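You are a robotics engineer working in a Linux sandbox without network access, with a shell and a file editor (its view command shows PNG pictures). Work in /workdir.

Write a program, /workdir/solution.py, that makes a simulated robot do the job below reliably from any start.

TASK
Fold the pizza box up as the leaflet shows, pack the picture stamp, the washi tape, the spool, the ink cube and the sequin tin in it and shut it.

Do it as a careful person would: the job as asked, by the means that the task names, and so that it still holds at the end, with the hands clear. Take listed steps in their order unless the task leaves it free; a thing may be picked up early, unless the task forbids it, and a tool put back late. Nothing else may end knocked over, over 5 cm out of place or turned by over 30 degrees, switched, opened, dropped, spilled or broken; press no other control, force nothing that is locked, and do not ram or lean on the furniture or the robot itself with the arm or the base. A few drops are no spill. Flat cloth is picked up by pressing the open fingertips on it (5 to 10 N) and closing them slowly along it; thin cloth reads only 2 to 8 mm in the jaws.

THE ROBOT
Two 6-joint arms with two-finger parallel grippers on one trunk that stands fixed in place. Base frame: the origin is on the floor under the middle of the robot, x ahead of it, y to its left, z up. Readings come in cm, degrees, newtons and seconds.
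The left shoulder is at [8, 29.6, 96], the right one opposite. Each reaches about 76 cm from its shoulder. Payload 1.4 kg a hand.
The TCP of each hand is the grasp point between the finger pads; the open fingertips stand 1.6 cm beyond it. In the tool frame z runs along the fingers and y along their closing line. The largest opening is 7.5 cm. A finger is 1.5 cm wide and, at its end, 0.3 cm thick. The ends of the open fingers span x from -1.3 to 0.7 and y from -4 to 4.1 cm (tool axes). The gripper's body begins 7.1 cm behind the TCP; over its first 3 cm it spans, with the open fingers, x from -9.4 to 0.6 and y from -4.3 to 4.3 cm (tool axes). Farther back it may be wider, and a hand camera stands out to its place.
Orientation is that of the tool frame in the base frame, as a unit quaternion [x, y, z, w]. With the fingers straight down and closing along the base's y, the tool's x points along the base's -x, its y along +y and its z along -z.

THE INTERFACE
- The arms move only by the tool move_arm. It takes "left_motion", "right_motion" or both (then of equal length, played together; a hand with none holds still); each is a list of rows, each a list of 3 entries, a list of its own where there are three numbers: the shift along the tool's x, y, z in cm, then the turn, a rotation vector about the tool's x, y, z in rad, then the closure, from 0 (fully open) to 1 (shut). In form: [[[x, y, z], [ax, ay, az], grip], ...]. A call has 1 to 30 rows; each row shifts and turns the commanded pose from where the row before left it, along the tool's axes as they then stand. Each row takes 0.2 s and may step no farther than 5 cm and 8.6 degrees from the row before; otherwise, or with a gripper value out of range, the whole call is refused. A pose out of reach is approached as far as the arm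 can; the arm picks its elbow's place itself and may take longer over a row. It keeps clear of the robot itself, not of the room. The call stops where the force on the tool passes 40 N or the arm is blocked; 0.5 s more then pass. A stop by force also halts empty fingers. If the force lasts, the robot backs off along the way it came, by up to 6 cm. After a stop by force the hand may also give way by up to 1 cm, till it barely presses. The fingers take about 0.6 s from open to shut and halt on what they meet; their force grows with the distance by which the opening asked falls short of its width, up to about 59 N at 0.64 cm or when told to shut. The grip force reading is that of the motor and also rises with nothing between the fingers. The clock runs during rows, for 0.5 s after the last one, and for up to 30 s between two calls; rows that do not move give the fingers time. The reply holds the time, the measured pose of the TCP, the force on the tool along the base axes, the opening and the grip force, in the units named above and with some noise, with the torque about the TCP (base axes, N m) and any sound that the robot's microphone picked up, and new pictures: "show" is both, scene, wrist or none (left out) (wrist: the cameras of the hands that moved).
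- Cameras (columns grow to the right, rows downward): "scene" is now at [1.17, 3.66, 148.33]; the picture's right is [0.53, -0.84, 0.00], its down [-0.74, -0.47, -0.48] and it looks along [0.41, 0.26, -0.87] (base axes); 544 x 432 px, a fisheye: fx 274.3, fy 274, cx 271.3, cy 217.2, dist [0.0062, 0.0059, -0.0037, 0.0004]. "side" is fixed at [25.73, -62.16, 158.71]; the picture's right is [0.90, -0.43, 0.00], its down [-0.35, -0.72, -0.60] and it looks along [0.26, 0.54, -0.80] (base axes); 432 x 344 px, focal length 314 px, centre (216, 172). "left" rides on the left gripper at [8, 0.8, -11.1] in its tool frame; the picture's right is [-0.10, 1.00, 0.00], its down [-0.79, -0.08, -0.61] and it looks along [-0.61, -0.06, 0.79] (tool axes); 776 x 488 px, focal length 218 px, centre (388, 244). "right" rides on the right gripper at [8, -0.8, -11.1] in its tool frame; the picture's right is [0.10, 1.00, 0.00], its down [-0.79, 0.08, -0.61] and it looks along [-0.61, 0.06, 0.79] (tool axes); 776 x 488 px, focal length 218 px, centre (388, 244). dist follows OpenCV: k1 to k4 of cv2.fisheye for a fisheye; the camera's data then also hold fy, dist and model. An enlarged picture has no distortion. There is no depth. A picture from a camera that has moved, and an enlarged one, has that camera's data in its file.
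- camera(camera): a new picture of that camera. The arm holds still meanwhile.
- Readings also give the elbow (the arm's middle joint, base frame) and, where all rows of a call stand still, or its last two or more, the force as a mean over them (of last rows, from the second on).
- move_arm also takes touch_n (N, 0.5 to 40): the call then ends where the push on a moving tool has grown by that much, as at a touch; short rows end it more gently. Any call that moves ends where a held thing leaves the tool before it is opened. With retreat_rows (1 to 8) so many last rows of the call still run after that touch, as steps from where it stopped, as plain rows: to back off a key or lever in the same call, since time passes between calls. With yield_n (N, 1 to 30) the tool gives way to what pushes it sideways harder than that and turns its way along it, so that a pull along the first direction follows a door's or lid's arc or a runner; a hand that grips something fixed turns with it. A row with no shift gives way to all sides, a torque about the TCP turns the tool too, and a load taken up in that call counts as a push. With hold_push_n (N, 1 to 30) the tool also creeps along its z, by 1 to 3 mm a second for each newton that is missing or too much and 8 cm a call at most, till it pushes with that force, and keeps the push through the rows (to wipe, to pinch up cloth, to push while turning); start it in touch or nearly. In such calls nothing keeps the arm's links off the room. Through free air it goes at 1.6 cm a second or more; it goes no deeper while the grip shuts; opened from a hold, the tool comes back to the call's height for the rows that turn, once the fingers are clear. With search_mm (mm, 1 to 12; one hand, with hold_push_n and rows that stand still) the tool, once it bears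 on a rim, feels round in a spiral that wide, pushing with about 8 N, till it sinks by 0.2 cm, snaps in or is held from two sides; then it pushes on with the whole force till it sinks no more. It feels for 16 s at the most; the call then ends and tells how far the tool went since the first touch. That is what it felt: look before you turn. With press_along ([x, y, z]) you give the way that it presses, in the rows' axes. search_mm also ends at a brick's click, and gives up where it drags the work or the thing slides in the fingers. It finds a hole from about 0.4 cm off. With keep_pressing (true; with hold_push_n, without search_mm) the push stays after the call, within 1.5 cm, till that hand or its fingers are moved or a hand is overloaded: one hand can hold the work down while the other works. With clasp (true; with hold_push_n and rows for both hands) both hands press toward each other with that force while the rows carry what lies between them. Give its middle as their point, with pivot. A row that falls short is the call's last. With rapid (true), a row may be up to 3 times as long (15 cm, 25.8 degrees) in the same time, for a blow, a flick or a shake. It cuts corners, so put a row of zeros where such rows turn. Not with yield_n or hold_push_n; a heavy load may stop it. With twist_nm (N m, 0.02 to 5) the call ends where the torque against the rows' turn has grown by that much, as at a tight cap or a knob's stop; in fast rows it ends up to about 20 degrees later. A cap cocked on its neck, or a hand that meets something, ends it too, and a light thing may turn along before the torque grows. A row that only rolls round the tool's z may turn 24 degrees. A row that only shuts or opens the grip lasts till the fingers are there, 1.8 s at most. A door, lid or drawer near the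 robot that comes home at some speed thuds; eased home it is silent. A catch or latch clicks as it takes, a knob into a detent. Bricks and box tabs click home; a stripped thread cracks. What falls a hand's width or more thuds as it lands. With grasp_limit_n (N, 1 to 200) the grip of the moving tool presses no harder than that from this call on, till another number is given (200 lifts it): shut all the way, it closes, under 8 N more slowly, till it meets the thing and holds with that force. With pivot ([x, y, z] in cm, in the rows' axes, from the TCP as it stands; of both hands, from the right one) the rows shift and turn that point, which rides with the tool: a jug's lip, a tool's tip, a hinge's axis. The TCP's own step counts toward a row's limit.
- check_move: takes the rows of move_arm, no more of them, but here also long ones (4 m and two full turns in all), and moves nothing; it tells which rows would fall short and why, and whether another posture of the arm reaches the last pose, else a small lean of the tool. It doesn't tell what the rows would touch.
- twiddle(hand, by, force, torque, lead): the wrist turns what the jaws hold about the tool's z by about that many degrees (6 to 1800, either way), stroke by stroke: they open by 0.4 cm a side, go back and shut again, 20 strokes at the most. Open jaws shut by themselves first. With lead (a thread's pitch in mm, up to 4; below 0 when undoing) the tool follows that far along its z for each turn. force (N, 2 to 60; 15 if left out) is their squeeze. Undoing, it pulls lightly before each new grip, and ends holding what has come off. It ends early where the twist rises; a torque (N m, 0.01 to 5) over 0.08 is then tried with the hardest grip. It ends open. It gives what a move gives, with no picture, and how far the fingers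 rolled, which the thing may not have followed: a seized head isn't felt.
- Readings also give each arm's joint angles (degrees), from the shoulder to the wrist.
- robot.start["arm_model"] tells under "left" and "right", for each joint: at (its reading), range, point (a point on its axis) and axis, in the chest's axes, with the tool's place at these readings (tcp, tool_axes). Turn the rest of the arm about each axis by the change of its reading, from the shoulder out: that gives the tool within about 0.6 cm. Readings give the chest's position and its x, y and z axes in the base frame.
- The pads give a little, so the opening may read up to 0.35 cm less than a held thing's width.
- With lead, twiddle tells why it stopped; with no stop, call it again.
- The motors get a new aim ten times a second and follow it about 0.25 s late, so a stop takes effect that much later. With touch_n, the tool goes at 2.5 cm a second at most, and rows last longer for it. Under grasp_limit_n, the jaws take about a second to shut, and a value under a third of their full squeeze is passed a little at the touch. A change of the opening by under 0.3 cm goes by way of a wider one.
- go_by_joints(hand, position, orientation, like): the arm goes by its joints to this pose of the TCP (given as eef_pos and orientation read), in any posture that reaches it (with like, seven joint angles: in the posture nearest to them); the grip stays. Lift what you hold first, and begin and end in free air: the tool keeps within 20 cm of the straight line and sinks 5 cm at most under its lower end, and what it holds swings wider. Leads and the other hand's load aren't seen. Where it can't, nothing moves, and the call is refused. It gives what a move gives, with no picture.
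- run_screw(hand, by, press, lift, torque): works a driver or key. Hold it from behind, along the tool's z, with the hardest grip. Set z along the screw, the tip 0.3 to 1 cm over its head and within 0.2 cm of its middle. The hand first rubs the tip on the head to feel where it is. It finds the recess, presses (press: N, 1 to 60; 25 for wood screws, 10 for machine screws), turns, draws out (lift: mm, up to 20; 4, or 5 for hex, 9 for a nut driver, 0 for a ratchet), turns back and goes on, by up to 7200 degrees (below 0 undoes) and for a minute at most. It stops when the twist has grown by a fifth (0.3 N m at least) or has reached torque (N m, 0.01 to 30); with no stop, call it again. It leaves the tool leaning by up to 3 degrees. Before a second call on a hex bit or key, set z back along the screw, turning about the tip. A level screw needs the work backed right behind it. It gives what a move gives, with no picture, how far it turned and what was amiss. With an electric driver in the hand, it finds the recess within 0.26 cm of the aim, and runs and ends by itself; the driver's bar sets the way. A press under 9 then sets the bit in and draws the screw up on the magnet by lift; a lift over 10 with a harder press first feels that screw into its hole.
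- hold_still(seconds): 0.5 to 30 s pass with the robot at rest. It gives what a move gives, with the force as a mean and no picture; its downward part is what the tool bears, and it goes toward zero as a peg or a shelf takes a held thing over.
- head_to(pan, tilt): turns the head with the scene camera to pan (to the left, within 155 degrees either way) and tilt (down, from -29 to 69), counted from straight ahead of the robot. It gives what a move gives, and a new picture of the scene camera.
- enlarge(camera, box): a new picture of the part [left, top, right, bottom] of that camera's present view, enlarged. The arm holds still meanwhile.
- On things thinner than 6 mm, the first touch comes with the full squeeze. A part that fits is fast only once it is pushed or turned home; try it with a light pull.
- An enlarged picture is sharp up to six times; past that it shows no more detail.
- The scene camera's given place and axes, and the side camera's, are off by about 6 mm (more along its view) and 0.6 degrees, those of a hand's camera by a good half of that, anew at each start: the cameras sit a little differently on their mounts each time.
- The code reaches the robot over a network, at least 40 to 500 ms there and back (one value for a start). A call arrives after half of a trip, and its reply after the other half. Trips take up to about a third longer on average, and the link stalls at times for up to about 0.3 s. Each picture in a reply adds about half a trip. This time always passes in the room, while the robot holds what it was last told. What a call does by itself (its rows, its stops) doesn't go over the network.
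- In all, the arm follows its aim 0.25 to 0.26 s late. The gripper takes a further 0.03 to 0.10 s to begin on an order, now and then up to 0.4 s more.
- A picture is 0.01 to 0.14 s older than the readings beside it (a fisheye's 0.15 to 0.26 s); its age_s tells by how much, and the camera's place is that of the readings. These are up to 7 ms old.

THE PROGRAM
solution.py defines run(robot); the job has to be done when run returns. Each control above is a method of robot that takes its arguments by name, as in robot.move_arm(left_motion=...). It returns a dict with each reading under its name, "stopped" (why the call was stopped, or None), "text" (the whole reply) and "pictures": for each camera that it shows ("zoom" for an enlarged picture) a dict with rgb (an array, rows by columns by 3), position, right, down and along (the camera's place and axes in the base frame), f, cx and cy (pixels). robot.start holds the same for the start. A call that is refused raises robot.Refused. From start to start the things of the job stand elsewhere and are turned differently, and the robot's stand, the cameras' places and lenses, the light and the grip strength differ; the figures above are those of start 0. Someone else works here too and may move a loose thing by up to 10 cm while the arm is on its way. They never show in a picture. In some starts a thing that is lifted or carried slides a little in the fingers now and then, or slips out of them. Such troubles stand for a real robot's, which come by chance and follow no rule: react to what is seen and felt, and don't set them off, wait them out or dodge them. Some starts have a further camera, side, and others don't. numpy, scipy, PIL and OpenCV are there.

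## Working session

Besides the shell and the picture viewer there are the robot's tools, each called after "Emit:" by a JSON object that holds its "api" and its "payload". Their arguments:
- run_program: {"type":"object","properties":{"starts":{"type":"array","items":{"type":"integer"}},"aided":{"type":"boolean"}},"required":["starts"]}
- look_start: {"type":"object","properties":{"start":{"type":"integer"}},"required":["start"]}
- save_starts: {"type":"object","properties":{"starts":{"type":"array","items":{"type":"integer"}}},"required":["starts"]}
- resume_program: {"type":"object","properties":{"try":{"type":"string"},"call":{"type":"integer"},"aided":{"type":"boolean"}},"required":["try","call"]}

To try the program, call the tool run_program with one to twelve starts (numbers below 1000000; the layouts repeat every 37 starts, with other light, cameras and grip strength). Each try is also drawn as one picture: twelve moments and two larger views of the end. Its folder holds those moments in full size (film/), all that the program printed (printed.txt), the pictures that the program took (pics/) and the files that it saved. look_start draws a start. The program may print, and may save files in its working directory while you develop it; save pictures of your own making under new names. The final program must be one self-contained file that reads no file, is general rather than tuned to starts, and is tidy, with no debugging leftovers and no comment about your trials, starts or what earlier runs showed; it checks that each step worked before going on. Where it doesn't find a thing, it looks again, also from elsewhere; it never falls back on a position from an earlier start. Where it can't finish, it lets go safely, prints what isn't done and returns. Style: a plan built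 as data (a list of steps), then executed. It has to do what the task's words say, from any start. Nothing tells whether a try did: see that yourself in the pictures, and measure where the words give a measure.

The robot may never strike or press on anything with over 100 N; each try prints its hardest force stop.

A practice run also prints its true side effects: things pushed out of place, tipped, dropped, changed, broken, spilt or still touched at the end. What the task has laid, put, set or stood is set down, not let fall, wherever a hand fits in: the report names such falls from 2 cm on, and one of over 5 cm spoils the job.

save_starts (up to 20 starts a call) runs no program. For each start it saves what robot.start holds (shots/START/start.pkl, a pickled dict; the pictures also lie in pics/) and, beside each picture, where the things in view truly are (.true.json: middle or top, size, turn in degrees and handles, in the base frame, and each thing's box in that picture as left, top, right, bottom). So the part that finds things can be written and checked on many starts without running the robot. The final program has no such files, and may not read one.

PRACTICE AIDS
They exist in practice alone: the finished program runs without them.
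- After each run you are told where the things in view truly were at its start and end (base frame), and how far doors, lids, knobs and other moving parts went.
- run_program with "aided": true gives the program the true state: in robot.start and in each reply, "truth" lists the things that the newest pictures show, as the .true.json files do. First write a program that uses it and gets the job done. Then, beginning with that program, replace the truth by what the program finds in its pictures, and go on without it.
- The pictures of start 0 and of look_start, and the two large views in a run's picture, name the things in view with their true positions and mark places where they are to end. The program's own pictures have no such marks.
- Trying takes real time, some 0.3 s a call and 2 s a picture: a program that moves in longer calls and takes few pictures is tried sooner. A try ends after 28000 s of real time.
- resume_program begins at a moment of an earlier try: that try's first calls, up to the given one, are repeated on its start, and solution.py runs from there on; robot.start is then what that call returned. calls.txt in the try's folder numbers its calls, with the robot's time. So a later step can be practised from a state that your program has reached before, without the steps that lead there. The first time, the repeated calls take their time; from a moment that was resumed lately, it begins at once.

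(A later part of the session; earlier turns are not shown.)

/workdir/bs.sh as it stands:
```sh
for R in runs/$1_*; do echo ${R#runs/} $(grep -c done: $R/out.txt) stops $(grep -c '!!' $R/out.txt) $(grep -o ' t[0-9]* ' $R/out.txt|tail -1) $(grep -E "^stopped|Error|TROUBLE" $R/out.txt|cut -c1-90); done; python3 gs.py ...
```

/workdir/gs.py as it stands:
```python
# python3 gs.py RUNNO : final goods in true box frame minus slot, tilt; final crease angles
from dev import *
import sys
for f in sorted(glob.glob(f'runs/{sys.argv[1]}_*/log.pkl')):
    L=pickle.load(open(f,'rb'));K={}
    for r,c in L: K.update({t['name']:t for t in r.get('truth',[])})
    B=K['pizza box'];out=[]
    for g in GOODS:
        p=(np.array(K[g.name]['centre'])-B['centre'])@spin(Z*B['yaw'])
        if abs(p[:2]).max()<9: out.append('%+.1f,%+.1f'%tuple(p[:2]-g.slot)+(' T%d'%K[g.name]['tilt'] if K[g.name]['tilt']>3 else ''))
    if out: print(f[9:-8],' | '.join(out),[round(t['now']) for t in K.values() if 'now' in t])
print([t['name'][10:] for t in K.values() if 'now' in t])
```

Emit:
{"api": "run_program", "payload": {"starts": [5,6,9,10,16,19,23,34,35,13,17,20], "aided": true}}

```text
start 5: the program ran to its end; ended at 454 s after 215 calls; force stops 0; side effects: swap box on the floor; picture: runs/096_start5/film.png
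truly, at the start (base frame, cm): pizza box middle [55.2, -31.3, 74.1], turned 144.0 degrees; picture stamp middle [58.1, 21.3, 75.9], turned 61.0 degrees; pizza box inside top [55.1, -31.5, 74.3], turned 144.0 degrees; washi tape middle [50.4, 26.4, 75.7], turned 55.0 degrees; spool middle [58.4, 29.9, 76.3], turned 55.0 degrees; ink cube middle [66.4, 24.6, 75.8], turned 46.0 degrees; sequin tin middle [65.7, 16.1, 75.9], turned 55.0 degrees; pizza box right side middle [46.5, -25.1, 74.1], turned to 0.0 degrees (shut 90.0, open 0.0); pizza box right back ear middle [40.0, -34.2, 74.1], turned to 0.0 degrees (shut 90.0, open 0.0); pizza box right front ear middle [53.1, -16.0, 74.1], turned to -0.0 degrees (shut 90.0, open 0.0); pizza box right lid wing middle [34.4, -43.8, 74.1], turned to 0.0 degrees (shut 90.0, open 0.0); pizza box back wall middle [48.7, -40.5, 74.1], turned to -0.0 degrees (shut 90.0, open 0.0); pizza box front wall middle [61.8, -22.2, 74.1], turned to -0.0 degrees (shut 90.0, open 0.0); pizza box wall top middle [63.5, -19.9, 74.1], turned to -0.0 degrees (shut 90.0, open 0.0); pizza box inner wall middle [65.2, -17.6, 74.1], turned to 0.0 degrees (shut 90.0, open 0.0); pizza box lid middle [42.4, -49.1, 74.1], turned to -0.0 degrees (shut 90.0, open 0.0)
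truly, at the end (base frame, cm): pizza box middle [33.5, 6.5, 0.1], turned -163.0 degrees; picture stamp middle [58.1, 21.3, 75.9], turned 61.0 degrees; pizza box inside top [33.6, 6.3, 0.3], turned -163.0 degrees; washi tape middle [50.4, 26.4, 75.7], turned 55.0 degrees; spool middle [58.4, 29.9, 76.3], turned 55.0 degrees; ink cube middle [66.4, 24.6, 75.8], turned 46.0 degrees; sequin tin middle [65.7, 16.1, 75.9], turned 55.0 degrees; goods board middle [60.1, 24.1, 74.4], turned 55.0 degrees
truly, parts that move: pizza box right side turns from 90 (shut) to 0 (open) degrees: 0 at the start, -0.1 to 127.3 on the way, 69.5 at the end; pizza box right back ear turns from 90 (shut) to 0 (open) degrees: 0 at the start, 0 to 0.9 on the way, 0.5 at the end; pizza box right front ear turns from 90 (shut) to 0 (open) degrees: -0 at the start, -0 to 0.2 on the way, 0.2 at the end; pizza box right lid wing turns from 90 (shut) to 0 (open) degrees: 0 at the start, 0 to 0.1 on the way, 0.1 at the end; pizza box back wall turns from 90 (shut) to 0 (open) degrees: -0 at the start, -0 to 0.3 on the way, 0 at the end; pizza box front wall turns from 90 (shut) to 0 (open) degrees: -0 at the start, -0 to 0.4 on the way, 0.2 at the end; pizza box wall top turns from 90 (shut) to 0 (open) degrees: -0 at the start, -0 to 0.1 on the way, 0.1 at the end; pizza box inner wall turns from 90 (shut) to 0 (open) degrees: 0 at the start, 0 to 0.1 on the way, 0.1 at the end

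start 6: the program ran to its end; ended at 1871 s after 784 calls; force stops 5, the hardest at 40 N; side effects: none; picture: runs/096_start6/film.png
truly, at the start (base frame, cm): pizza box middle [49.9, -17.3, 74.1], turned 178.0 degrees; picture stamp middle [48.3, 22.5, 75.9], turned -153.0 degrees; pizza box inside top [49.9, -17.5, 74.3], turned 178.0 degrees; washi tape middle [51.8, 14.0, 75.7], turned -159.0 degrees; spool middle [43.2, 15.6, 76.3], turned -159.0 degrees; ink cube middle [39.5, 24.4, 75.8], turned -168.0 degrees; sequin tin middle [44.9, 31.0, 75.9], turned -159.0 degrees; goods board middle [45.1, 21.2, 74.4], turned -159.0 degrees; pizza box right front ear middle [39.6, -5.7, 74.1], turned to -0.0 degrees (shut 90.0, open 0.0); pizza box right side middle [39.2, -16.9, 74.1], turned to -0.0 degrees (shut 90.0, open 0.0); pizza box front wall middle [50.3, -6.1, 74.1], turned to -0.0 degrees (shut 90.0, open 0.0); pizza box right back ear middle [38.8, -28.1, 74.1], turned to 0.0 degrees (shut 90.0, open 0.0); pizza box wall top middle [50.4, -3.2, 74.1], turned to -0.0 degrees (shut 90.0, open 0.0); pizza box inner wall middle [50.5, -0.4, 74.1], turned to -0.0 degrees (shut 90.0, open 0.0); pizza box back wall middle [49.4, -28.5, 74.1], turned to -0.0 degrees (shut 90.0, open 0.0); pizza box right lid wing middle [39.3, -39.2, 74.1], turned to 0.0 degrees (shut 90.0, open 0.0)
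truly, at the end (base frame, cm): pizza box middle [31.1, -8.6, 74.1], turned -172.0 degrees; picture stamp middle [28.4, -11.7, 75.4], turned 98.0 degrees; washi tape middle [34.5, -12.9, 75.2], turned 137.0 degrees; spool middle [33.9, -7.8, 75.8], turned 136.0 degrees; ink cube middle [33.1, -3.2, 75.3], turned 97.0 degrees; sequin tin middle [27.5, -5.2, 75.4], turned 30.0 degrees; pizza box back wall middle [32.3, -17.3, 76.7], turned to 87.6 degrees (shut 90.0, open 0.0); pizza box right back ear middle [27.0, -17.6, 76.7], turned to 89.6 degrees (shut 90.0, open 0.0); pizza box left back ear middle [37.5, -16.1, 76.7], turned to 89.4 degrees (shut 90.0, open 0.0); goods board middle [45.1, 21.3, 74.4], turned -158.0 degrees; pizza box lid middle [31.2, -9.3, 79.1], turned to 93.6 degrees (shut 90.0, open 0.0); pizza box right lid wing middle [23.5, -10.1, 77.1], turned to 88.8 degrees (shut 90.0, open 0.0); pizza box right side middle [23.0, -9.7, 76.7], turned to 89.5 degrees (shut 90.0, open 0.0); pizza box left lid wing middle [38.8, -7.9, 77.1], turned to 89.4 degrees (shut 90.0, open 0.0); pizza box left side middle [39.2, -7.5, 76.7], turned to 89.7 degrees (shut 90.0, open 0.0); pizza box wall top middle [29.9, -0.3, 79.3], turned to 86.6 degrees (shut 90.0, open 0.0)
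truly, parts that move: pizza box right front ear turns from 90 (shut) to 0 (open) degrees: -0 at the start, -17 to 156 on the way, 89.6 at the end; pizza box right side turns from 90 (shut) to 0 (open) degrees: -0 at the start, -0 to 143.9 on the way, 89.5 at the end; pizza box front wall turns from 90 (shut) to 0 (open) degrees: -0 at the start, -11.9 to 90.5 on the way, 89.5 at the end; pizza box right back ear turns from 90 (shut) to 0 (open) degrees: 0 at the start, -17.3 to 161.5 on the way, 89.6 at the end; pizza box wall top turns from 90 (shut) to 0 (open) degrees: -0 at the start, -0.4 to 96.1 on the way, 86.6 at the end; pizza box inner wall turns from 90 (shut) to 0 (open) degrees: -0 at the start, -0.1 to 110.1 on the way, 93.9 at the end; pizza box back wall turns from 90 (shut) to 0 (open) degrees: -0 at the start, -1.1 to 90.5 on the way, 87.6 at the end; pizza box right lid wing turns from 90 (shut) to 0 (open) degrees: 0 at the start, 0 to 150.7 on the way, 88.8 at the end

start 9: the program ran to its end; ended at 899 s after 410 calls; force stops 6, the hardest at 40 N; side effects: swap box on the floor; picture: runs/096_start9/film.png
truly, at the start (base frame, cm): pizza box middle [45.2, -19.1, 74.1], turned 172.0 degrees; picture stamp middle [51.9, 18.2, 75.9], turned 163.0 degrees; pizza box inside top [45.2, -19.2, 74.3], turned 172.0 degrees; washi tape middle [48.5, 9.7, 75.7], turned 157.0 degrees; spool middle [43.5, 16.8, 76.3], turned 157.0 degrees; ink cube middle [47.1, 25.7, 75.8], turned 148.0 degrees; sequin tin middle [55.6, 26.7, 75.9], turned 157.0 degrees; pizza box right front ear middle [36.2, -6.4, 74.1], turned to -0.0 degrees (shut 90.0, open 0.0); pizza box right side middle [34.6, -17.5, 74.1], turned to -0.0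 degrees (shut 90.0, open 0.0); pizza box front wall middle [46.8, -7.9, 74.1], turned to -0.0 degrees (shut 90.0, open 0.0); pizza box wall top middle [47.2, -5.1, 74.1], turned to -0.0 degrees (shut 90.0, open 0.0); pizza box inner wall middle [47.6, -2.3, 74.1], turned to -0.0 degrees (shut 90.0, open 0.0); pizza box right back ear middle [33.0, -28.6, 74.1], turned to 0.0 degrees (shut 90.0, open 0.0); pizza box back wall middle [43.6, -30.2, 74.1], turned to -0.0 degrees (shut 90.0, open 0.0); pizza box left front ear middle [57.4, -9.5, 74.1], turned to -0.0 degrees (shut 90.0, open 0.0); pizza box left side middle [55.8, -20.6, 74.1], turned to -0.0 degrees (shut 90.0, open 0.0)
truly, at the end (base frame, cm): pizza box middle [43.0, -58.0, 0.2], turned 41.0 degrees; picture stamp middle [51.9, 18.2, 75.9], turned 163.0 degrees; pizza box inside top [42.9, -57.9, 0.3], turned 41.0 degrees; washi tape middle [48.5, 9.7, 75.7], turned 157.0 degrees; spool middle [43.5, 16.8, 76.3], turned 157.0 degrees; ink cube middle [47.1, 25.7, 75.8], turned 148.0 degrees; sequin tin middle [55.6, 26.7, 75.9], turned 157.0 degrees; goods board middle [48.8, 19.5, 74.4], turned 157.0 degrees
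truly, parts that move: pizza box right front ear turns from 90 (shut) to 0 (open) degrees: -0 at the start, -30.3 to 136.5 on the way, 74.2 at the end; pizza box right side turns from 90 (shut) to 0 (open) degrees: -0 at the start, -0 to 149 on the way, 88.7 at the end; pizza box front wall turns from 90 (shut) to 0 (open) degrees: -0 at the start, -7.2 to 0.6 on the way, -1 at the end; pizza box wall top turns from 90 (shut) to 0 (open) degrees: -0 at the start, -1.2 to 2 on the way, -1.2 at the end; pizza box inner wall turns from 90 (shut) to 0 (open) degrees: -0 at the start, -1.3 to 3.6 on the way, -1.3 at the end; pizza box right back ear turns from 90 (shut) to 0 (open) degrees: 0 at the start, -30.8 to 161.6 on the way, 91.3 at the end; pizza box back wall turns from 90 (shut) to 0 (open) degrees: -0 at the start, -0.7 to 1.5 on the way, 0 at the end; pizza box left front ear turns from 90 (shut) to 0 (open) degrees: -0 at the start, -27.9 to 156.6 on the way, 88.8 at the end

start 10: the program ran to its end; ended at 179 s after 105 calls; force stops 2, the hardest at 41 N; side effects: none; picture: runs/096_start10/film.png
truly, at the start (base frame, cm): pizza box middle [50.9, -28.9, 74.1], turned 172.0 degrees; picture stamp middle [54.2, 4.0, 75.9], turned 106.0 degrees; pizza box inside top [50.8, -29.1, 74.3], turned 172.0 degrees; washi tape middle [45.2, 2.1, 75.7], turned 100.0 degrees; spool middle [48.4, 10.2, 76.3], turned 100.0 degrees; ink cube middle [57.8, 12.1, 75.8], turned 91.0 degrees; sequin tin middle [63.3, 5.6, 75.9], turned 100.0 degrees; goods board middle [53.6, 7.3, 74.4], turned 100.0 degrees; pizza box right front ear middle [41.8, -16.3, 74.1], turned to -0.0 degrees (shut 90.0, open 0.0); pizza box right side middle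 [40.3, -27.5, 74.1], turned to -0.0 degrees (shut 90.0, open 0.0); pizza box front wall middle [52.4, -17.8, 74.1], turned to -0.0 degrees (shut 90.0, open 0.0); pizza box wall top middle [52.8, -15.0, 74.1], turned to -0.0 degrees (shut 90.0, open 0.0); pizza box inner wall middle [53.2, -12.1, 74.1], turned to -0.0 degrees (shut 90.0, open 0.0); pizza box right back ear middle [38.7, -38.5, 74.1], turned to 0.0 degrees (shut 90.0, open 0.0); pizza box back wall middle [49.3, -40.1, 74.1], turned to -0.0 degrees (shut 90.0, open 0.0); pizza box left front ear middle [63.0, -19.3, 74.1], turned to -0.0 degrees (shut 90.0, open 0.0)
truly, at the end (base frame, cm): pizza box middle [55.2, -24.6, 74.2], turned 176.0 degrees; picture stamp middle [54.2, 4.0, 75.9], turned 106.0 degrees; pizza box inside top [55.2, -24.7, 74.3], turned 176.0 degrees; washi tape middle [45.2, 2.1, 75.7], turned 100.0 degrees; spool middle [48.4, 10.2, 76.3], turned 100.0 degrees; ink cube middle [57.8, 12.1, 75.8], turned 91.0 degrees; sequin tin middle [63.3, 5.6, 75.9], turned 100.0 degrees; pizza box right back ear middle [43.9, -34.9, 75.2], turned to 0.1 degrees (shut 90.0, open 0.0); pizza box right lid wing middle [43.8, -46.0, 74.2], turned to 0.2 degrees (shut 90.0, open 0.0); pizza box right side middle [44.7, -23.7, 75.2], turned to 23.9 degrees (shut 90.0, open 0.0); pizza box lid middle [53.5, -46.4, 74.1], turned to 0.0 degrees (shut 90.0, open 0.0); pizza box back wall middle [54.3, -35.7, 74.2], turned to -0.0 degrees (shut 90.0, open 0.0); pizza box lid flap middle [52.7, -56.6, 74.2], turned to 0.0 degrees (shut 90.0, open 0.0); pizza box right front ear middle [45.6, -12.5, 75.2], turned to -0.0 degrees (shut 90.0, open 0.0); pizza box left lid wing middle [63.1, -47.5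, 74.2], turned to 0.0 degrees (shut 90.0, open 0.0); pizza box left back ear middle [65.0, -36.5, 74.2], turned to 0.3 degrees (shut 90.0, open 0.0)
truly, parts that move: pizza box right front ear turns from 90 (shut) to 0 (open) degrees: -0 at the start, -0 to -0 on the way, -0 at the end; pizza box right side turns from 90 (shut) to 0 (open) degrees: -0 at the start, -0 to 49.3 on the way, 23.9 at the end; pizza box front wall turns from 90 (shut) to 0 (open) degrees: -0 at the start, -0 to 0.6 on the way, 0.2 at the end; pizza box wall top turns from 90 (shut) to 0 (open) degrees: -0 at the start, -0.1 to -0 on the way, -0.1 at the end; pizza box inner wall turns from 90 (shut) to 0 (open) degrees: -0 at the start, -0 to -0 on the way, -0 at the end; pizza box right back ear turns from 90 (shut) to 0 (open) degrees: 0 at the start, 0 to 0.1 on the way, 0.1 at the end; pizza box back wall turns from 90 (shut) to 0 (open) degrees: -0 at the start, -0 to 0.3 on the way, -0 at the end; pizza box left front ear turns from 90 (shut) to 0 (open) degrees: -0 at the start, -0 to 0.3 on the way, 0.3 at the end

start 16: the program ran to its end; ended at 2265 s after 1030 calls; force stops 3, the hardest at 42 N; side effects: none; picture: runs/096_start16/film.png
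truly, at the start (base frame, cm): pizza box middle [46.9, -21.1, 74.1], turned 171.0 degrees; picture stamp middle [63.7, 13.4, 75.9], turned 170.0 degrees; pizza box inside top [46.9, -21.3, 74.3], turned 171.0 degrees; washi tape middle [61.4, 4.5, 75.7], turned 164.0 degrees; spool middle [55.6, 11.0, 76.3], turned 164.0 degrees; ink cube middle [58.0, 20.3, 75.8], turned 155.0 degrees; sequin tin middle [66.3, 22.3, 75.9], turned 164.0 degrees; pizza box right front ear middle [38.2, -8.3, 74.1], turned to -0.0 degrees (shut 90.0, open 0.0); pizza box right side middle [36.3, -19.4, 74.1], turned to -0.0 degrees (shut 90.0, open 0.0); pizza box front wall middle [48.7, -10.1, 74.1], turned to -0.0 degrees (shut 90.0, open 0.0); pizza box wall top middle [49.2, -7.2, 74.1], turned to -0.0 degrees (shut 90.0, open 0.0); pizza box inner wall middle [49.7, -4.4, 74.1], turned to -0.0 degrees (shut 90.0, open 0.0); pizza box right back ear middle [34.5, -30.4, 74.1], turned to 0.0 degrees (shut 90.0, open 0.0); pizza box back wall middle [45.0, -32.2, 74.1], turned to -0.0 degrees (shut 90.0, open 0.0); pizza box left front ear middle [59.3, -11.8, 74.1], turned to -0.0 degrees (shut 90.0, open 0.0); pizza box left side middle [57.5, -22.9, 74.1], turned to -0.0 degrees (shut 90.0, open 0.0)
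truly, at the end (base frame, cm): pizza box middle [40.1, -10.8, 74.2], turned -150.0 degrees; picture stamp middle [63.8, 13.2, 75.9], turned 170.0 degrees; pizza box inside top [40.2, -11.0, 74.3], turned -150.0 degrees; washi tape middle [61.5, 4.2, 75.7], turned 164.0 degrees; spool middle [55.2, 5.4, 76.7], turned 174.0 degrees; ink cube middle [40.2, -5.4, 75.3], turned 121.0 degrees; sequin tin middle [66.2, 22.0, 75.9], turned 164.0 degrees; pizza box right lid wing middle [44.6, -33.9, 76.1], turned to 95.6 degrees (shut 90.0, open 0.0); pizza box right back ear middle [39.6, -20.7, 76.8], turned to 90.5 degrees (shut 90.0, open 0.0); pizza box lid flap middle [55.6, -38.0, 75.9], turned to 56.3 degrees (shut 90.0, open 0.0); pizza box lid middle [51.0, -29.9, 74.1], turned to 0.1 degrees (shut 90.0, open 0.0); pizza box right side middle [33.0, -14.9, 76.7], turned to 88.8 degrees (shut 90.0, open 0.0); pizza box back wall middle [45.7, -20.6, 74.2], turned to -0.2 degrees (shut 90.0, open 0.0); pizza box left lid wing middle [57.8, -26.3, 76.1], turned to 90.0 degrees (shut 90.0, open 0.0); pizza box left back ear middle [48.9, -15.4, 76.8], turned to 89.4 degrees (shut 90.0, open 0.0); pizza box right front ear middle [31.4, -6.2, 76.8], turned to 89.6 degrees (shut 90.0, open 0.0)
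truly, parts that move: pizza box right front ear turns from 90 (shut) to 0 (open) degrees: -0 at the start, -22.2 to 151.5 on the way, 89.6 at the end; pizza box right side turns from 90 (shut) to 0 (open) degrees: -0 at the start, -0 to 146 on the way, 88.8 at the end; pizza box front wall turns from 90 (shut) to 0 (open) degrees: -0 at the start, -9 to 90.5 on the way, 89.5 at the end; pizza box wall top turns from 90 (shut) to 0 (open) degrees: -0 at the start, -0.2 to 97 on the way, 82 at the end; pizza box inner wall turns from 90 (shut) to 0 (open) degrees: -0 at the start, -0.2 to 100 on the way, 97.1 at the end; pizza box right back ear turns from 90 (shut) to 0 (open) degrees: 0 at the start, -22.6 to 161 on the way, 90.5 at the end; pizza box back wall turns from 90 (shut) to 0 (open) degrees: -0 at the start, -1.9 to 3.8 on the way, -0.2 at the end; pizza box left front ear turns from 90 (shut) to 0 (open) degrees: -0 at the start, -31.5 to 156.5 on the way, 89.6 at the end

start 19: the program ran to its end; ended at 1941 s after 880 calls; force stops 1, the hardest at 40 N; side effects: none; picture: runs/096_start19/film.png
truly, at the start (base frame, cm): pizza box middle [44.1, -30.7, 74.1], turned -13.0 degrees; picture stamp middle [55.0, 14.4, 75.9], turned 101.0 degrees; pizza box inside top [44.2, -30.5, 74.3], turned -13.0 degrees; washi tape middle [45.9, 13.4, 75.7], turned 95.0 degrees; spool middle [49.8, 21.1, 76.3], turned 95.0 degrees; ink cube middle [59.4, 22.2, 75.8], turned 86.0 degrees; sequin tin middle [64.2, 15.2, 75.9], turned 95.0 degrees; pizza box left back ear middle [36.1, -17.4, 74.1], turned to 0.0 degrees (shut 90.0, open 0.0); pizza box left lid wing middle [39.5, -6.8, 74.1], turned to 0.0 degrees (shut 90.0, open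 0.0); pizza box left side middle [33.7, -28.3, 74.1], turned to -0.0 degrees (shut 90.0, open 0.0); pizza box back wall middle [46.6, -19.7, 74.1], turned to -0.0 degrees (shut 90.0, open 0.0); pizza box lid middle [48.9, -9.3, 74.1], turned to 0.0 degrees (shut 90.0, open 0.0); pizza box lid flap middle [51.1, 0.7, 74.1], turned to 0.0 degrees (shut 90.0, open 0.0); pizza box left front ear middle [31.2, -39.3, 74.1], turned to -0.0 degrees (shut 90.0, open 0.0); pizza box right lid wing middle [58.4, -11.0, 74.1], turned to 0.0 degrees (shut 90.0, open 0.0); pizza box right back ear middle [57.0, -22.1, 74.1], turned to 0.0 degrees (shut 90.0, open 0.0)
truly, at the end (base frame, cm): pizza box middle [39.7, -19.7, 74.1], turned 8.0 degrees; picture stamp middle [42.6, -17.3, 75.4], turned 99.0 degrees; pizza box inside top [39.7, -19.6, 74.3], turned 8.0 degrees; washi tape middle [36.5, -15.0, 75.2], turned -34.0 degrees; spool middle [37.0, -20.4, 75.8], turned 4.0 degrees; ink cube middle [37.9, -26.1, 75.3], turned 8.0 degrees; sequin tin middle [43.4, -23.4, 75.4], turned 27.0 degrees; pizza box wall top middle [40.9, -28.0, 79.3], turned to 85.1 degrees (shut 90.0, open 0.0); pizza box left front ear middle [35.6, -28.7, 76.7], turned to 89.6 degrees (shut 90.0, open 0.0); pizza box lid flap middle [40.7, -27.2, 78.5], turned to 90.3 degrees (shut 90.0, open 0.0); pizza box front wall middle [40.9, -28.3, 76.7], turned to 89.4 degrees (shut 90.0, open 0.0); pizza box inner wall middle [40.8, -27.6, 76.8], turned to 94.1 degrees (shut 90.0, open 0.0); pizza box left lid wing middle [32.2, -20.5, 78.0], turned to 94.4 degrees (shut 90.0, open 0.0); pizza box right front ear middle [46.1, -27.3, 76.8], turned to 89.6 degrees (shut 90.0, open 0.0); pizza box left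 side middle [31.6, -20.8, 76.7], turned to 89.2 degrees (shut 90.0, open 0.0); pizza box lid middle [39.6, -19.0, 79.9], turned to 88.1 degrees (shut 90.0, open 0.0)
truly, parts that move: pizza box left back ear turns from 90 (shut) to 0 (open) degrees: 0 at the start, -29.6 to 162.3 on the way, 89.4 at the end; pizza box left lid wing turns from 90 (shut) to 0 (open) degrees: 0 at the start, 0 to 159 on the way, 94.4 at the end; pizza box left side turns from 90 (shut) to 0 (open) degrees: -0 at the start, -0.2 to 148.7 on the way, 89.2 at the end; pizza box back wall turns from 90 (shut) to 0 (open) degrees: -0 at the start, -0.7 to 90.5 on the way, 87 at the end; pizza box lid turns from 90 (shut) to 0 (open) degrees: 0 at the start, -1.6 to 88.3 on the way, 88.1 at the end; pizza box lid flap turns from 90 (shut) to 0 (open) degrees: 0 at the start, 0 to 133.3 on the way, 90.3 at the end; pizza box left front ear turns from 90 (shut) to 0 (open) degrees: -0 at the start, -29.1 to 155.7 on the way, 89.6 at the end; pizza box right lid wing turns from 90 (shut) to 0 (open) degrees: 0 at the start, 0 to 157.4 on the way, 90 at the end

start 23: the program ran to its end; ended at 266 s after 140 calls; force stops 1, the hardest at 40 N; side effects: none; picture: runs/096_start23/film.png
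truly, at the start (base frame, cm): pizza box middle [46.3, -16.4, 74.1], turned -15.0 degrees; picture stamp middle [50.3, 31.0, 75.9], turned -68.0 degrees; pizza box inside top [46.3, -16.2, 74.3], turned -15.0 degrees; washi tape middle [59.1, 33.7, 75.7], turned -74.0 degrees; spool middle [56.7, 25.3, 76.3], turned -74.0 degrees; ink cube middle [47.6, 22.5, 75.8], turned -83.0 degrees; sequin tin middle [41.5, 28.4, 75.9], turned -74.0 degrees; pizza box left back ear middle [38.8, -2.9, 74.1], turned to 0.0 degrees (shut 90.0, open 0.0); pizza box left side middle [35.9, -13.7, 74.1], turned to -0.0 degrees (shut 90.0, open 0.0); pizza box left lid wing middle [42.5, 7.6, 74.1], turned to 0.0 degrees (shut 90.0, open 0.0); pizza box back wall middle [49.1, -5.5, 74.1], turned to -0.0 degrees (shut 90.0, open 0.0); goods board middle [51.3, 27.7, 74.4], turned -74.0 degrees; pizza box left front ear middle [33.1, -24.6, 74.1], turned to -0.0 degrees (shut 90.0, open 0.0); pizza box lid middle [51.8, 4.8, 74.1], turned to 0.0 degrees (shut 90.0, open 0.0); pizza box lid flap middle [54.4, 14.7, 74.1], turned to 0.0 degrees (shut 90.0, open 0.0); pizza box front wall middle [43.5, -27.3, 74.1], turned to -0.0 degrees (shut 90.0, open 0.0)
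truly, at the end (base frame, cm): pizza box middle [48.7, -41.2, 74.1], turned 1.0 degrees; picture stamp middle [50.3, 32.9, 75.9], turned -72.0 degrees; pizza box inside top [48.6, -41.1, 74.3], turned 1.0 degrees; washi tape middle [59.2, 34.9, 75.7], turned -78.0 degrees; spool middle [56.2, 26.7, 76.3], turned -78.0 degrees; ink cube middle [47.0, 24.2, 75.8], turned -86.0 degrees; sequin tin middle [41.3, 30.5, 75.9], turned -77.0 degrees; pizza box left side middle [37.9, -41.5, 74.2], turned to 0.1 degrees (shut 90.0, open 0.0); pizza box left front ear middle [38.2, -52.7, 74.2], turned to 0.2 degrees (shut 90.0, open 0.0); pizza box left back ear middle [37.7, -30.3, 74.2], turned to 0.2 degrees (shut 90.0, open 0.0); pizza box front wall middle [48.9, -52.5, 74.2], turned to 0.2 degrees (shut 90.0, open 0.0); pizza box back wall middle [48.4, -30.0, 74.2], turned to 0.0 degrees (shut 90.0, open 0.0); pizza box wall top middle [49.0, -55.3, 74.2], turned to 0.3 degrees (shut 90.0, open 0.0); goods board middle [50.9, 29.7, 74.4], turned -79.0 degrees; pizza box left lid wing middle [38.4, -19.2, 74.2], turned to 0.1 degrees (shut 90.0, open 0.0); pizza box inner wall middle [49.1, -58.2, 74.2], turned to 0.0 degrees (shut 90.0, open 0.0)
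truly, parts that move: pizza box left back ear turns from 90 (shut) to 0 (open) degrees: 0 at the start, 0 to 0.3 on the way, 0.2 at the end; pizza box left side turns from 90 (shut) to 0 (open) degrees: -0 at the start, -0 to 0.2 on the way, 0.1 at the end; pizza box left lid wing turns from 90 (shut) to 0 (open) degrees: 0 at the start, 0 to 0.1 on the way, 0.1 at the end; pizza box back wall turns from 90 (shut) to 0 (open) degrees: -0 at the start, -1.8 to 0.3 on the way, 0 at the end; pizza box left front ear turns from 90 (shut) to 0 (open) degrees: -0 at the start, -0.5 to 0.2 on the way, 0.2 at the end; pizza box lid turns from 90 (shut) to 0 (open) degrees: 0 at the start, 0 to 0 on the way, 0 at the end; pizza box lid flap turns from 90 (shut) to 0 (open) degrees: 0 at the start, 0 to 0 on the way, 0 at the end; pizza box front wall turns from 90 (shut) to 0 (open) degrees: -0 at the start, -0 to 2.1 on the way, 0.2 at the end

start 34: the program ran to its end; ended at 1289 s after 663 calls; force stops 1, the hardest at 40 N; side effects: none; picture: runs/096_start34/film.png
truly, at the start (base frame, cm): pizza box middle [36.9, -29.0, 74.1], turned -170.0 degrees; picture stamp middle [34.0, 11.2, 75.9], turned -19.0 degrees; pizza box inside top [37.0, -29.2, 74.3], turned -170.0 degrees; washi tape middle [37.7, 19.7, 75.7], turned -25.0 degrees; spool middle [42.5, 12.4, 76.3], turned -25.0 degrees; ink cube middle [38.7, 3.6, 75.8], turned -34.0 degrees; sequin tin middle [30.2, 2.9, 75.9], turned -25.0 degrees; pizza box wall top middle [34.6, -15.1, 74.1], turned to -0.0 degrees (shut 90.0, open 0.0); pizza box inner wall middle [34.1, -12.3, 74.1], turned to -0.0 degrees (shut 90.0, open 0.0); pizza box right front ear middle [24.5,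 -19.7, 74.1], turned to -0.0 degrees (shut 90.0, open 0.0); pizza box front wall middle [35.1, -18.0, 74.1], turned to -0.0 degrees (shut 90.0, open 0.0); pizza box right side middle [26.4, -30.8, 74.1], turned to -0.0 degrees (shut 90.0, open 0.0); pizza box left front ear middle [45.6, -16.2, 74.1], turned to -0.0 degrees (shut 90.0, open 0.0); pizza box left side middle [47.5, -27.2, 74.1], turned to -0.0 degrees (shut 90.0, open 0.0); goods board middle [37.1, 9.8, 74.4], turned -25.0 degrees; pizza box right back ear middle [28.3, -41.8, 74.1], turned to 0.0 degrees (shut 90.0, open 0.0)
truly, at the end (base frame, cm): pizza box middle [34.3, -19.3, 74.2], turned -161.0 degrees; picture stamp middle [34.0, 11.2, 75.9], turned -19.0 degrees; pizza box inside top [34.3, -19.4, 74.3], turned -161.0 degrees; washi tape middle [37.7, 19.7, 75.7], turned -25.0 degrees; spool middle [42.5, 12.4, 76.3], turned -25.0 degrees; ink cube middle [38.7, 3.6, 75.8], turned -34.0 degrees; sequin tin middle [30.2, 2.9, 75.9], turned -25.0 degrees; pizza box right lid wing middle [32.5, -43.5, 74.2], turned to 0.3 degrees (shut 90.0, open 0.0); pizza box right back ear middle [32.0, -28.8, 76.7], turned to 92.1 degrees (shut 90.0, open 0.0); pizza box lid middle [41.6, -40.0, 74.1], turned to 0.0 degrees (shut 90.0, open 0.0); pizza box back wall middle [38.0, -29.9, 74.2], turned to -0.0 degrees (shut 90.0, open 0.0); pizza box lid flap middle [44.9, -49.6, 74.2], turned to 0.3 degrees (shut 90.0, open 0.0); pizza box left back ear middle [42.1, -25.4, 76.7], turned to 90.1 degrees (shut 90.0, open 0.0); pizza box right side middle [26.6, -22.0, 76.7], turned to 89.8 degrees (shut 90.0, open 0.0); pizza box left lid wing middle [50.8, -37.1, 74.2], turned to 0.8 degrees (shut 90.0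, open 0.0); pizza box left side middle [42.0, -16.6, 76.7], turned to 89.8 degrees (shut 90.0, open 0.0)
truly, parts that move: pizza box wall top turns from 90 (shut) to 0 (open) degrees: -0 at the start, -0.4 to 97.3 on the way, 84.9 at the end; pizza box inner wall turns from 90 (shut) to 0 (open) degrees: -0 at the start, -0.1 to 97.9 on the way, 94.2 at the end; pizza box right front ear turns from 90 (shut) to 0 (open) degrees: -0 at the start, -59.9 to 156.9 on the way, 89.6 at the end; pizza box front wall turns from 90 (shut) to 0 (open) degrees: -0 at the start, -1.5 to 90.5 on the way, 89.5 at the end; pizza box right side turns from 90 (shut) to 0 (open) degrees: -0 at the start, -0 to 157 on the way, 89.8 at the end; pizza box left front ear turns from 90 (shut) to 0 (open) degrees: -0 at the start, -50 to 156.1 on the way, 89.6 at the end; pizza box left side turns from 90 (shut) to 0 (open) degrees: -0 at the start, -0 to 154.3 on the way, 89.8 at the end; pizza box right back ear turns from 90 (shut) to 0 (open) degrees: 0 at the start, -60.3 to 163 on the way, 92.1 at the end

start 35: the program ran to its end; ended at 1661 s after 797 calls; force stops 0; side effects: sequin tin was let fall 3 cm into its place; picture: runs/096_start35/film.png
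truly, at the start (base frame, cm): pizza box middle [33.0, -30.9, 74.1], turned -172.0 degrees; picture stamp middle [43.1, 7.2, 75.9], turned -79.0 degrees; pizza box inside top [33.0, -31.1, 74.3], turned -172.0 degrees; washi tape middle [52.2, 8.3, 75.7], turned -85.0 degrees; spool middle [48.3, 0.5, 76.3], turned -85.0 degrees; ink cube middle [38.8, -0.6, 75.8], turned -94.0 degrees; sequin tin middle [33.9, 6.4, 75.9], turned -85.0 degrees; pizza box front wall middle [31.4, -19.8, 74.1], turned to -0.0 degrees (shut 90.0, open 0.0); pizza box wall top middle [31.0, -17.0, 74.1], turned to -0.0 degrees (shut 90.0, open 0.0); pizza box inner wall middle [30.6, -14.1, 74.1], turned to -0.0 degrees (shut 90.0, open 0.0); pizza box left front ear middle [42.0, -18.3, 74.1], turned to -0.0 degrees (shut 90.0, open 0.0); goods board middle [43.4, 3.8, 74.4], turned -85.0 degrees; pizza box right front ear middle [20.8, -21.3, 74.1], turned to -0.0 degrees (shut 90.0, open 0.0); pizza box left side middle [43.6, -29.4, 74.1], turned to -0.0 degrees (shut 90.0, open 0.0); pizza box right side middle [22.4, -32.4, 74.1], turned to -0.0 degrees (shut 90.0, open 0.0); pizza box back wall middle [34.6, -42.1, 74.1], turned to -0.0 degrees (shut 90.0, open 0.0)
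truly, at the end (base frame, cm): pizza box middle [25.4, -7.4, 74.1], turned -176.0 degrees; picture stamp middle [44.1, 11.2, 75.9], turned -91.0 degrees; pizza box inside top [25.5, -7.6, 74.3], turned -176.0 degrees; washi tape middle [28.5, -11.9, 75.2], turned -171.0 degrees; spool middle [28.5, -6.9, 75.8], turned -36.0 degrees; ink cube middle [28.1, -2.4, 75.3], turned 3.0 degrees; sequin tin middle [23.6, -5.0, 75.4], turned -4.0 degrees; pizza box lid flap middle [27.4, -38.4, 76.0], turned to 62.2 degrees (shut 90.0, open 0.0); pizza box left lid wing middle [35.1, -29.1, 76.0], turned to 72.9 degrees (shut 90.0, open 0.0); pizza box lid middle [26.8, -29.3, 74.2], turned to -0.0 degrees (shut 90.0, open 0.0); pizza box right lid wing middle [19.3, -30.1, 76.1], turned to 95.3 degrees (shut 90.0, open 0.0); pizza box back wall middle [26.1, -18.6, 74.2], turned to 0.0 degrees (shut 90.0, open 0.0); pizza box left back ear middle [31.3, -15.3, 76.7], turned to 91.0 degrees (shut 90.0, open 0.0); pizza box right back ear middle [20.6, -16.0, 76.8], turned to 91.0 degrees (shut 90.0, open 0.0); purple t-shirt middle [60.2, 56.0, 76.0], its own corners (two of the hem, then the upper outer ends) [[55.5, 48.4, 74.2], [57.8, 58.5, 74.1], [53.8, 58.7, 74.1], [68.9, 45.1, 74.1]], the middle of its top edge [65.9, 61.3, 74.2], 28% lying open; pizza box left side middle [33.6, -6.9, 76.7], turned to 89.9 degrees (shut 90.0, open 0.0)
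truly, parts that move: pizza box front wall turns from 90 (shut) to 0 (open) degrees: -0 at the start, -3.9 to 90.5 on the way, 89.5 at the end; pizza box wall top turns from 90 (shut) to 0 (open) degrees: -0 at the start, -0.3 to 97.1 on the way, 81 at the end; pizza box inner wall turns from 90 (shut) to 0 (open) degrees: -0 at the start, -0.5 to 101.4 on the way, 98.1 at the end; pizza box left front ear turns from 90 (shut) to 0 (open) degrees: -0 at the start, -39.4 to 156.8 on the way, 89.6 at the end; pizza box right front ear turns from 90 (shut) to 0 (open) degrees: -0 at the start, -38 to 156.6 on the way, 89.6 at the end; pizza box left side turns from 90 (shut) to 0 (open) degrees: -0 at the start, -0 to 151.4 on the way, 89.9 at the end; pizza box right side turns from 90 (shut) to 0 (open) degrees: -0 at the start, -0.1 to 151 on the way, 88.8 at the end; pizza box back wall turns from 90 (shut) to 0 (open) degrees: -0 at the start, -0.8 to 0.9 on the way, 0 at the end

start 13: the program ran to its end; ended at 1740 s after 678 calls; force stops 0; side effects: none; picture: runs/096_start13/film.png
truly, at the start (base frame, cm): pizza box middle [47.0, -17.4, 74.1], turned 169.0 degrees; picture stamp middle [50.3, 10.1, 75.9], turned 110.0 degrees; pizza box inside top [46.9, -17.6, 74.3], turned 169.0 degrees; washi tape middle [41.4, 7.7, 75.7], turned 104.0 degrees; spool middle [44.1, 15.9, 76.3], turned 104.0 degrees; ink cube middle [53.4, 18.4, 75.8], turned 95.0 degrees; sequin tin middle [59.2, 12.3, 75.9], turned 104.0 degrees; pizza box right side middle [36.4, -15.4, 74.1], turned to -0.0 degrees (shut 90.0, open 0.0); pizza box right front ear middle [38.5, -4.4, 74.1], turned to -0.0 degrees (shut 90.0, open 0.0); goods board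 middle [49.5, 13.4, 74.4], turned 104.0 degrees; pizza box right back ear middle [34.4, -26.4, 74.1], turned to 0.0 degrees (shut 90.0, open 0.0); pizza box front wall middle [49.1, -6.4, 74.1], turned to -0.0 degrees (shut 90.0, open 0.0); pizza box wall top middle [49.6, -3.5, 74.1], turned to -0.0 degrees (shut 90.0, open 0.0); pizza box inner wall middle [50.1, -0.8, 74.1], turned to -0.0 degrees (shut 90.0, open 0.0); pizza box back wall middle [44.9, -28.5, 74.1], turned to -0.0 degrees (shut 90.0, open 0.0); pizza box right lid wing middle [33.3, -37.5, 74.1], turned to 0.0 degrees (shut 90.0, open 0.0)
truly, at the end (base frame, cm): pizza box middle [36.1, -8.4, 74.1], turned -171.0 degrees; picture stamp middle [33.6, -11.3, 75.4], turned 99.0 degrees; pizza box inside top [36.1, -8.6, 74.3], turned -171.0 degrees; washi tape middle [39.7, -12.2, 75.2], turned 23.0 degrees; spool middle [39.0, -7.3, 75.8], turned 37.0 degrees; ink cube middle [38.1, -2.9, 75.3], turned 8.0 degrees; sequin tin middle [32.7, -5.8, 75.4], turned 126.0 degrees; pizza box right back ear middle [32.1, -17.5, 76.7], turned to 89.5 degrees (shut 90.0, open 0.0); pizza box back wall middle [37.4, -17.0, 76.7], turned to 87.7 degrees (shut 90.0, open 0.0); pizza box left back ear middle [42.6, -15.8, 76.7], turned to 89.5 degrees (shut 90.0, open 0.0); pizza box lid middle [36.2, -9.1, 78.9], turned to 94.6 degrees (shut 90.0, open 0.0); pizza box right lid wing middle [28.7, -10.0, 76.9], turned to 95.2 degrees (shut 90.0, open 0.0); pizza box right side middle [28.0, -9.7, 76.7], turned to 89.6 degrees (shut 90.0, open 0.0); goods board middle [49.5, 13.9, 74.4], turned 102.0 degrees; pizza box left lid wing middle [43.8, -7.6, 76.9], turned to 89.4 degrees (shut 90.0, open 0.0);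 pizza box left side middle [44.1, -7.1, 76.7], turned to 89.7 degrees (shut 90.0, open 0.0)
truly, parts that move: pizza box right side turns from 90 (shut) to 0 (open) degrees: -0 at the start, -0 to 154.5 on the way, 89.6 at the end; pizza box right front ear turns from 90 (shut) to 0 (open) degrees: -0 at the start, -52.2 to 157.2 on the way, 89.6 at the end; pizza box right back ear turns from 90 (shut) to 0 (open) degrees: 0 at the start, -52.6 to 162.4 on the way, 89.5 at the end; pizza box front wall turns from 90 (shut) to 0 (open) degrees: -0 at the start, -7.4 to 90.5 on the way, 89.5 at the end; pizza box wall top turns from 90 (shut) to 0 (open) degrees: -0 at the start, -0.4 to 97.1 on the way, 89.1 at the end; pizza box inner wall turns from 90 (shut) to 0 (open) degrees: -0 at the start, -0.1 to 101.3 on the way, 90.5 at the end; pizza box back wall turns from 90 (shut) to 0 (open) degrees: -0 at the start, -0.3 to 90.5 on the way, 87.7 at the end; pizza box right lid wing turns from 90 (shut) to 0 (open) degrees: 0 at the start, 0 to 160.6 on the way, 95.2 at the end

start 17: the program ran to its end; ended at 51 s after 36 calls; force stops 0; side effects: none; picture: runs/096_start17/film.png
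truly, at the start (base frame, cm): pizza box middle [53.1, -22.4, 74.1], turned 177.0 degrees; picture stamp middle [53.8, 19.3, 75.9], turned -154.0 degrees; pizza box inside top [53.1, -22.6, 74.3], turned 177.0 degrees; washi tape middle [57.1, 10.7, 75.7], turned -160.0 degrees; spool middle [48.6, 12.5, 76.3], turned -160.0 degrees; ink cube middle [45.2, 21.5, 75.8], turned -169.0 degrees; sequin tin middle [50.7, 28.0, 75.9], turned -160.0 degrees; pizza box right front ear middle [43.0, -10.7, 74.1], turned to -0.0 degrees (shut 90.0, open 0.0); pizza box right side middle [42.4, -21.9, 74.1], turned to -0.0 degrees (shut 90.0, open 0.0); pizza box wall top middle [53.8, -8.3, 74.1], turned to -0.0 degrees (shut 90.0, open 0.0); pizza box inner wall middle [53.9, -5.5, 74.1], turned to -0.0 degrees (shut 90.0, open 0.0); pizza box front wall middle [53.6, -11.2, 74.1], turned to -0.0 degrees (shut 90.0, open 0.0); pizza box right back ear middle [42.0, -33.1, 74.1], turned to 0.0 degrees (shut 90.0, open 0.0); goods board middle [50.6, 18.2, 74.4], turned -160.0 degrees; pizza box back wall middle [52.6, -33.6, 74.1], turned to -0.0 degrees (shut 90.0, open 0.0); pizza box left front ear middle [64.3, -11.7, 74.1], turned to -0.0 degrees (shut 90.0, open 0.0)
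truly, at the end (base frame, cm): pizza box middle [53.1, -22.4, 74.1], turned 177.0 degrees; picture stamp middle [53.8, 19.3, 75.9], turned -154.0 degrees; pizza box inside top [53.1, -22.6, 74.3], turned 177.0 degrees; washi tape middle [57.1, 10.7, 75.7], turned -160.0 degrees; spool middle [48.6, 12.5, 76.3], turned -160.0 degrees; ink cube middle [45.2, 21.5, 75.8], turned -169.0 degrees; sequin tin middle [50.7, 28.0, 75.9], turned -160.0 degrees; pizza box right lid wing middle [42.5, -44.2, 74.1], turned to 0.0 degrees (shut 90.0, open 0.0); pizza box right back ear middle [42.0, -33.1, 74.1], turned to 0.0 degrees (shut 90.0, open 0.0); pizza box lid middle [52.2, -44.3, 74.1], turned to 0.0 degrees (shut 90.0, open 0.0); pizza box right side middle [42.4, -21.9, 74.1], turned to -0.0 degrees (shut 90.0, open 0.0); pizza box back wall middle [52.6, -33.6, 74.1], turned to -0.0 degrees (shut 90.0, open 0.0); pizza box lid flap middle [51.7, -54.6, 74.1], turned to 0.0 degrees (shut 90.0, open 0.0); goods board middle [50.6, 18.2, 74.4], turned -160.0 degrees; pizza box left lid wing middle [61.8, -45.1, 74.1], turned to 0.0 degrees (shut 90.0, open 0.0); pizza box right front ear middle [43.0, -10.7, 74.1], turned to -0.0 degrees (shut 90.0, open 0.0)
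truly, parts that move: pizza box right front ear turns from 90 (shut) to 0 (open) degrees: -0 at the start, -0 to -0 on the way, -0 at the end; pizza box right side turns from 90 (shut) to 0 (open) degrees: -0 at the start, -0 to -0 on the way, -0 at the end; pizza box wall top turns from 90 (shut) to 0 (open) degrees: -0 at the start, -0 to -0 on the way, -0 at the end; pizza box inner wall turns from 90 (shut) to 0 (open) degrees: -0 at the start, -0 to -0 on the way, -0 at the end; pizza box front wall turns from 90 (shut) to 0 (open) degrees: -0 at the start, -0 to -0 on the way, -0 at the end; pizza box right back ear turns from 90 (shut) to 0 (open) degrees: 0 at the start, 0 to 0 on the way, 0 at the end; pizza box back wall turns from 90 (shut) to 0 (open) degrees: -0 at the start, -0 to -0 on the way, -0 at the end; pizza box left front ear turns from 90 (shut) to 0 (open) degrees: -0 at the start, -0 to -0 on the way, -0 at the end

start 20: the program ran to its end; ended at 1909 s after 872 calls; force stops 6, the hardest at 58 N; side effects: none; picture: runs/096_start20/film.png
truly, at the start (base frame, cm): pizza box middle [34.8, -14.8, 74.1], turned -173.0 degrees; picture stamp middle [42.5, 23.1, 75.9], turned -117.0 degrees; pizza box inside top [34.8, -15.0, 74.3], turned -173.0 degrees; washi tape middle [50.3, 18.2, 75.7], turned -123.0 degrees; spool middle [42.4, 14.5, 76.3], turned -123.0 degrees; ink cube middle [34.2, 19.6, 75.8], turned -132.0 degrees; sequin tin middle [34.8, 28.1, 75.9], turned -123.0 degrees; goods board middle [40.6, 20.2, 74.4], turned -123.0 degrees; pizza box right front ear middle [22.8, -4.9, 74.1], turned to -0.0 degrees (shut 90.0, open 0.0); pizza box front wall middle [33.4, -3.7, 74.1], turned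 to -0.0 degrees (shut 90.0, open 0.0); pizza box wall top middle [33.1, -0.8, 74.1], turned to -0.0 degrees (shut 90.0, open 0.0); pizza box right side middle [24.1, -16.1, 74.1], turned to -0.0 degrees (shut 90.0, open 0.0); pizza box inner wall middle [32.7, 2.0, 74.1], turned to -0.0 degrees (shut 90.0, open 0.0); pizza box left front ear middle [44.1, -2.4, 74.1], turned to -0.0 degrees (shut 90.0, open 0.0); pizza box left side middle [45.4, -13.5, 74.1], turned to -0.0 degrees (shut 90.0, open 0.0); pizza box right back ear middle [25.5, -27.2, 74.1], turned to 0.0 degrees (shut 90.0, open 0.0)
truly, at the end (base frame, cm): pizza box middle [32.3, -8.5, 74.1], turned -177.0 degrees; picture stamp middle [29.5, -11.5, 75.4], turned 93.0 degrees; pizza box inside top [32.3, -8.7, 74.3], turned -177.0 degrees; washi tape middle [35.5, -13.5, 75.2], turned 166.0 degrees; spool middle [35.1, -8.1, 75.8], turned -6.0 degrees; ink cube middle [35.1, -3.0, 75.3], turned 2.0 degrees; sequin tin middle [29.1, -5.2, 75.4], turned 151.0 degrees; pizza box back wall middle [32.7, -17.3, 76.7], turned to 87.5 degrees (shut 90.0, open 0.0); pizza box right back ear middle [27.3, -17.1, 76.7], turned to 89.4 degrees (shut 90.0, open 0.0); goods board middle [40.7, 20.3, 74.4], turned -123.0 degrees; pizza box left back ear middle [38.0, -16.6, 76.7], turned to 89.5 degrees (shut 90.0, open 0.0); pizza box lid middle [32.3, -9.2, 79.3], turned to 92.3 degrees (shut 90.0, open 0.0); pizza box right lid wing middle [24.7, -9.2, 77.3], turned to 92.7 degrees (shut 90.0, open 0.0); pizza box right side middle [24.1, -8.9, 76.7], turned to 89.6 degrees (shut 90.0, open 0.0); pizza box left lid wing middle [40.0, -8.5, 77.3], turned to 90.1 degrees (shut 90.0, open 0.0); purple t-shirt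 middle [60.1, 61.0, 76.0], its own corners (two of the hem, then the upper outer ends) [[55.5, 53.5, 74.2], [57.8, 63.5, 74.1], [53.7, 63.7, 74.1], [68.9, 50.1, 74.1]], the middle of its top edge [65.9, 66.3, 74.2], 28% lying open
truly, parts that move: pizza box right front ear turns from 90 (shut) to 0 (open) degrees: -0 at the start, -32 to 156.2 on the way, 89.6 at the end; pizza box front wall turns from 90 (shut) to 0 (open) degrees: -0 at the start, -5.3 to 90.5 on the way, 89.5 at the end; pizza box wall top turns from 90 (shut) to 0 (open) degrees: -0 at the start, -0.7 to 97 on the way, 87.8 at the end; pizza box right side turns from 90 (shut) to 0 (open) degrees: -0 at the start, -0 to 149.3 on the way, 89.6 at the end; pizza box inner wall turns from 90 (shut) to 0 (open) degrees: -0 at the start, -0.1 to 108.3 on the way, 92.3 at the end; pizza box left front ear turns from 90 (shut) to 0 (open) degrees: -0 at the start, -31.3 to 156.7 on the way, 89.6 at the end; pizza box left side turns from 90 (shut) to 0 (open) degrees: -0 at the start, -0 to 149.2 on the way, 89.3 at the end; pizza box right back ear turns from 90 (shut) to 0 (open) degrees: 0 at the start, -32.5 to 162.5 on the way, 89.4 at the end
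```

```bash
cd /workdir; grep -v '|$' sim_all.txt; awk '$7>0' sim_all.txt; N=$(ls -dt runs/*|head -1|cut -c6-8); sh bs.sh $N
```

```text
17 cpu 17 clock 127 bad 1 rp  the right side cannot be reached; not 
23 cpu 3 clock 120 bad 0   the left side cannot be reached; not d

real	18m2.118s
user	24m22.292s
sys	0m25.016s
5 cpu 50 clock 1385 bad 1 rc||rclc|||lcrc||rc||lc||
7 cpu 72 clock 1375 bad 1 lc||rcrc|||rc||rc||rc||
9 cpu 57 clock 1381 bad 1 rp||rcrc|rc|rc|rc||||||
11 cpu 46 clock 1324 bad 2 ||rc||rc|||||||
14 cpu 50 clock 1287 bad 1 ||lc|||||||||
17 cpu 17 clock 127 bad 1 rp  the right side cannot be reached; not 
19 cpu 57 clock 1306 bad 1 |||||||rcrc||rc||
34 cpu 61 clock 1350 bad 2 rc||rc||rc|||||rc||
35 cpu 60 clock 1381 bad 2 rc||rcrc||rc|||||rc||
36 cpu 60 clock 1320 bad 2 lc||rc||rc|||||||
096_start10 1 stops 2 t174 stopped, as the right side cannot be reached; not done: stand the sides up, crease the sid
096_start13 11 stops 2 t1734
096_start16 8 stops 5 t1686 stopped, as the spool did not come right in 7 attempts; not done: pack the goods, raise th
096_start17 1 stops 0 t14 stopped, as the sequin tin is not to be seen; not done: stand the sides up, crease the sid
096_start19 11 stops 3 t1917
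096_start20 11 stops 8 t1905
096_start23 1 stops 1 t247 stopped, as the left side cannot be reached; not done: stand the sides up, crease the side
096_start34 6 stops 2 t1286 stopped, as the right wing did not come right in 18 attempts; not done: stand the wings up
096_start35 8 stops 15 t1657 stopped, as the sequin tin did not come right in 7 attempts; not done: pack the goods, rai
096_start5 1 stops 0 t448 stopped, as the box does not look as it should; not done: stand the sides up, crease the s
096_start6 11 stops 7 t1866
096_start9 4 stops 8 t890 stopped, as the right arm could not get to its place; not done: raise the front wall, roll
start13 -0.1,-0.3 | -0.2,-0.3 | -0.3,-0.3 | -0.0,-0.1 | -0.1,-0.5 [90, 90, 90, 90, 89, 90, 88, 95, 90, 85, 95, 89, 90, 90]
start16 -0.1,+0.2 [90, 89, 90, 82, 97, 90, 0, 90, 89, 96, 0, 56, 90, 89]
start19 +0.0,-1.3 | +0.0,-0.0 | +0.2,+0.5 | +0.1,-1.2 | +0.2,-1.0 [89, 94, 89, 87, 88, 90, 90, 90, 85, 94, 89, 90, 89, 89]
start20 -0.4,-0.5 | -0.0,+0.0 | -0.2,+0.6 | +0.0,-0.5 | -0.0,-0.2 [90, 90, 88, 90, 92, 90, 89, 89, 93, 92, 86, 88, 90, 90]
start35 -0.3,+0.0 | -0.3,+0.0 | -0.1,+0.1 | -1.4,+0.5 [90, 81, 98, 90, 90, 90, 89, 0, 91, 91, 0, 95, 73, 62]
start6 -0.0,-0.3 | -0.1,-0.1 | -0.1,+0.1 | +0.1,-0.9 | +0.1,-0.3 [90, 90, 90, 90, 87, 94, 88, 89, 94, 85, 89, 89, 90, 90]
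['right front ear', 'right side', 'front wall', 'wall top', 'inner wall', 'right back ear', 'back wall', 'left front ear', 'right lid wing', 'lid', 'lid flap', 'left lid wing', 'left back ear', 'left side']
```

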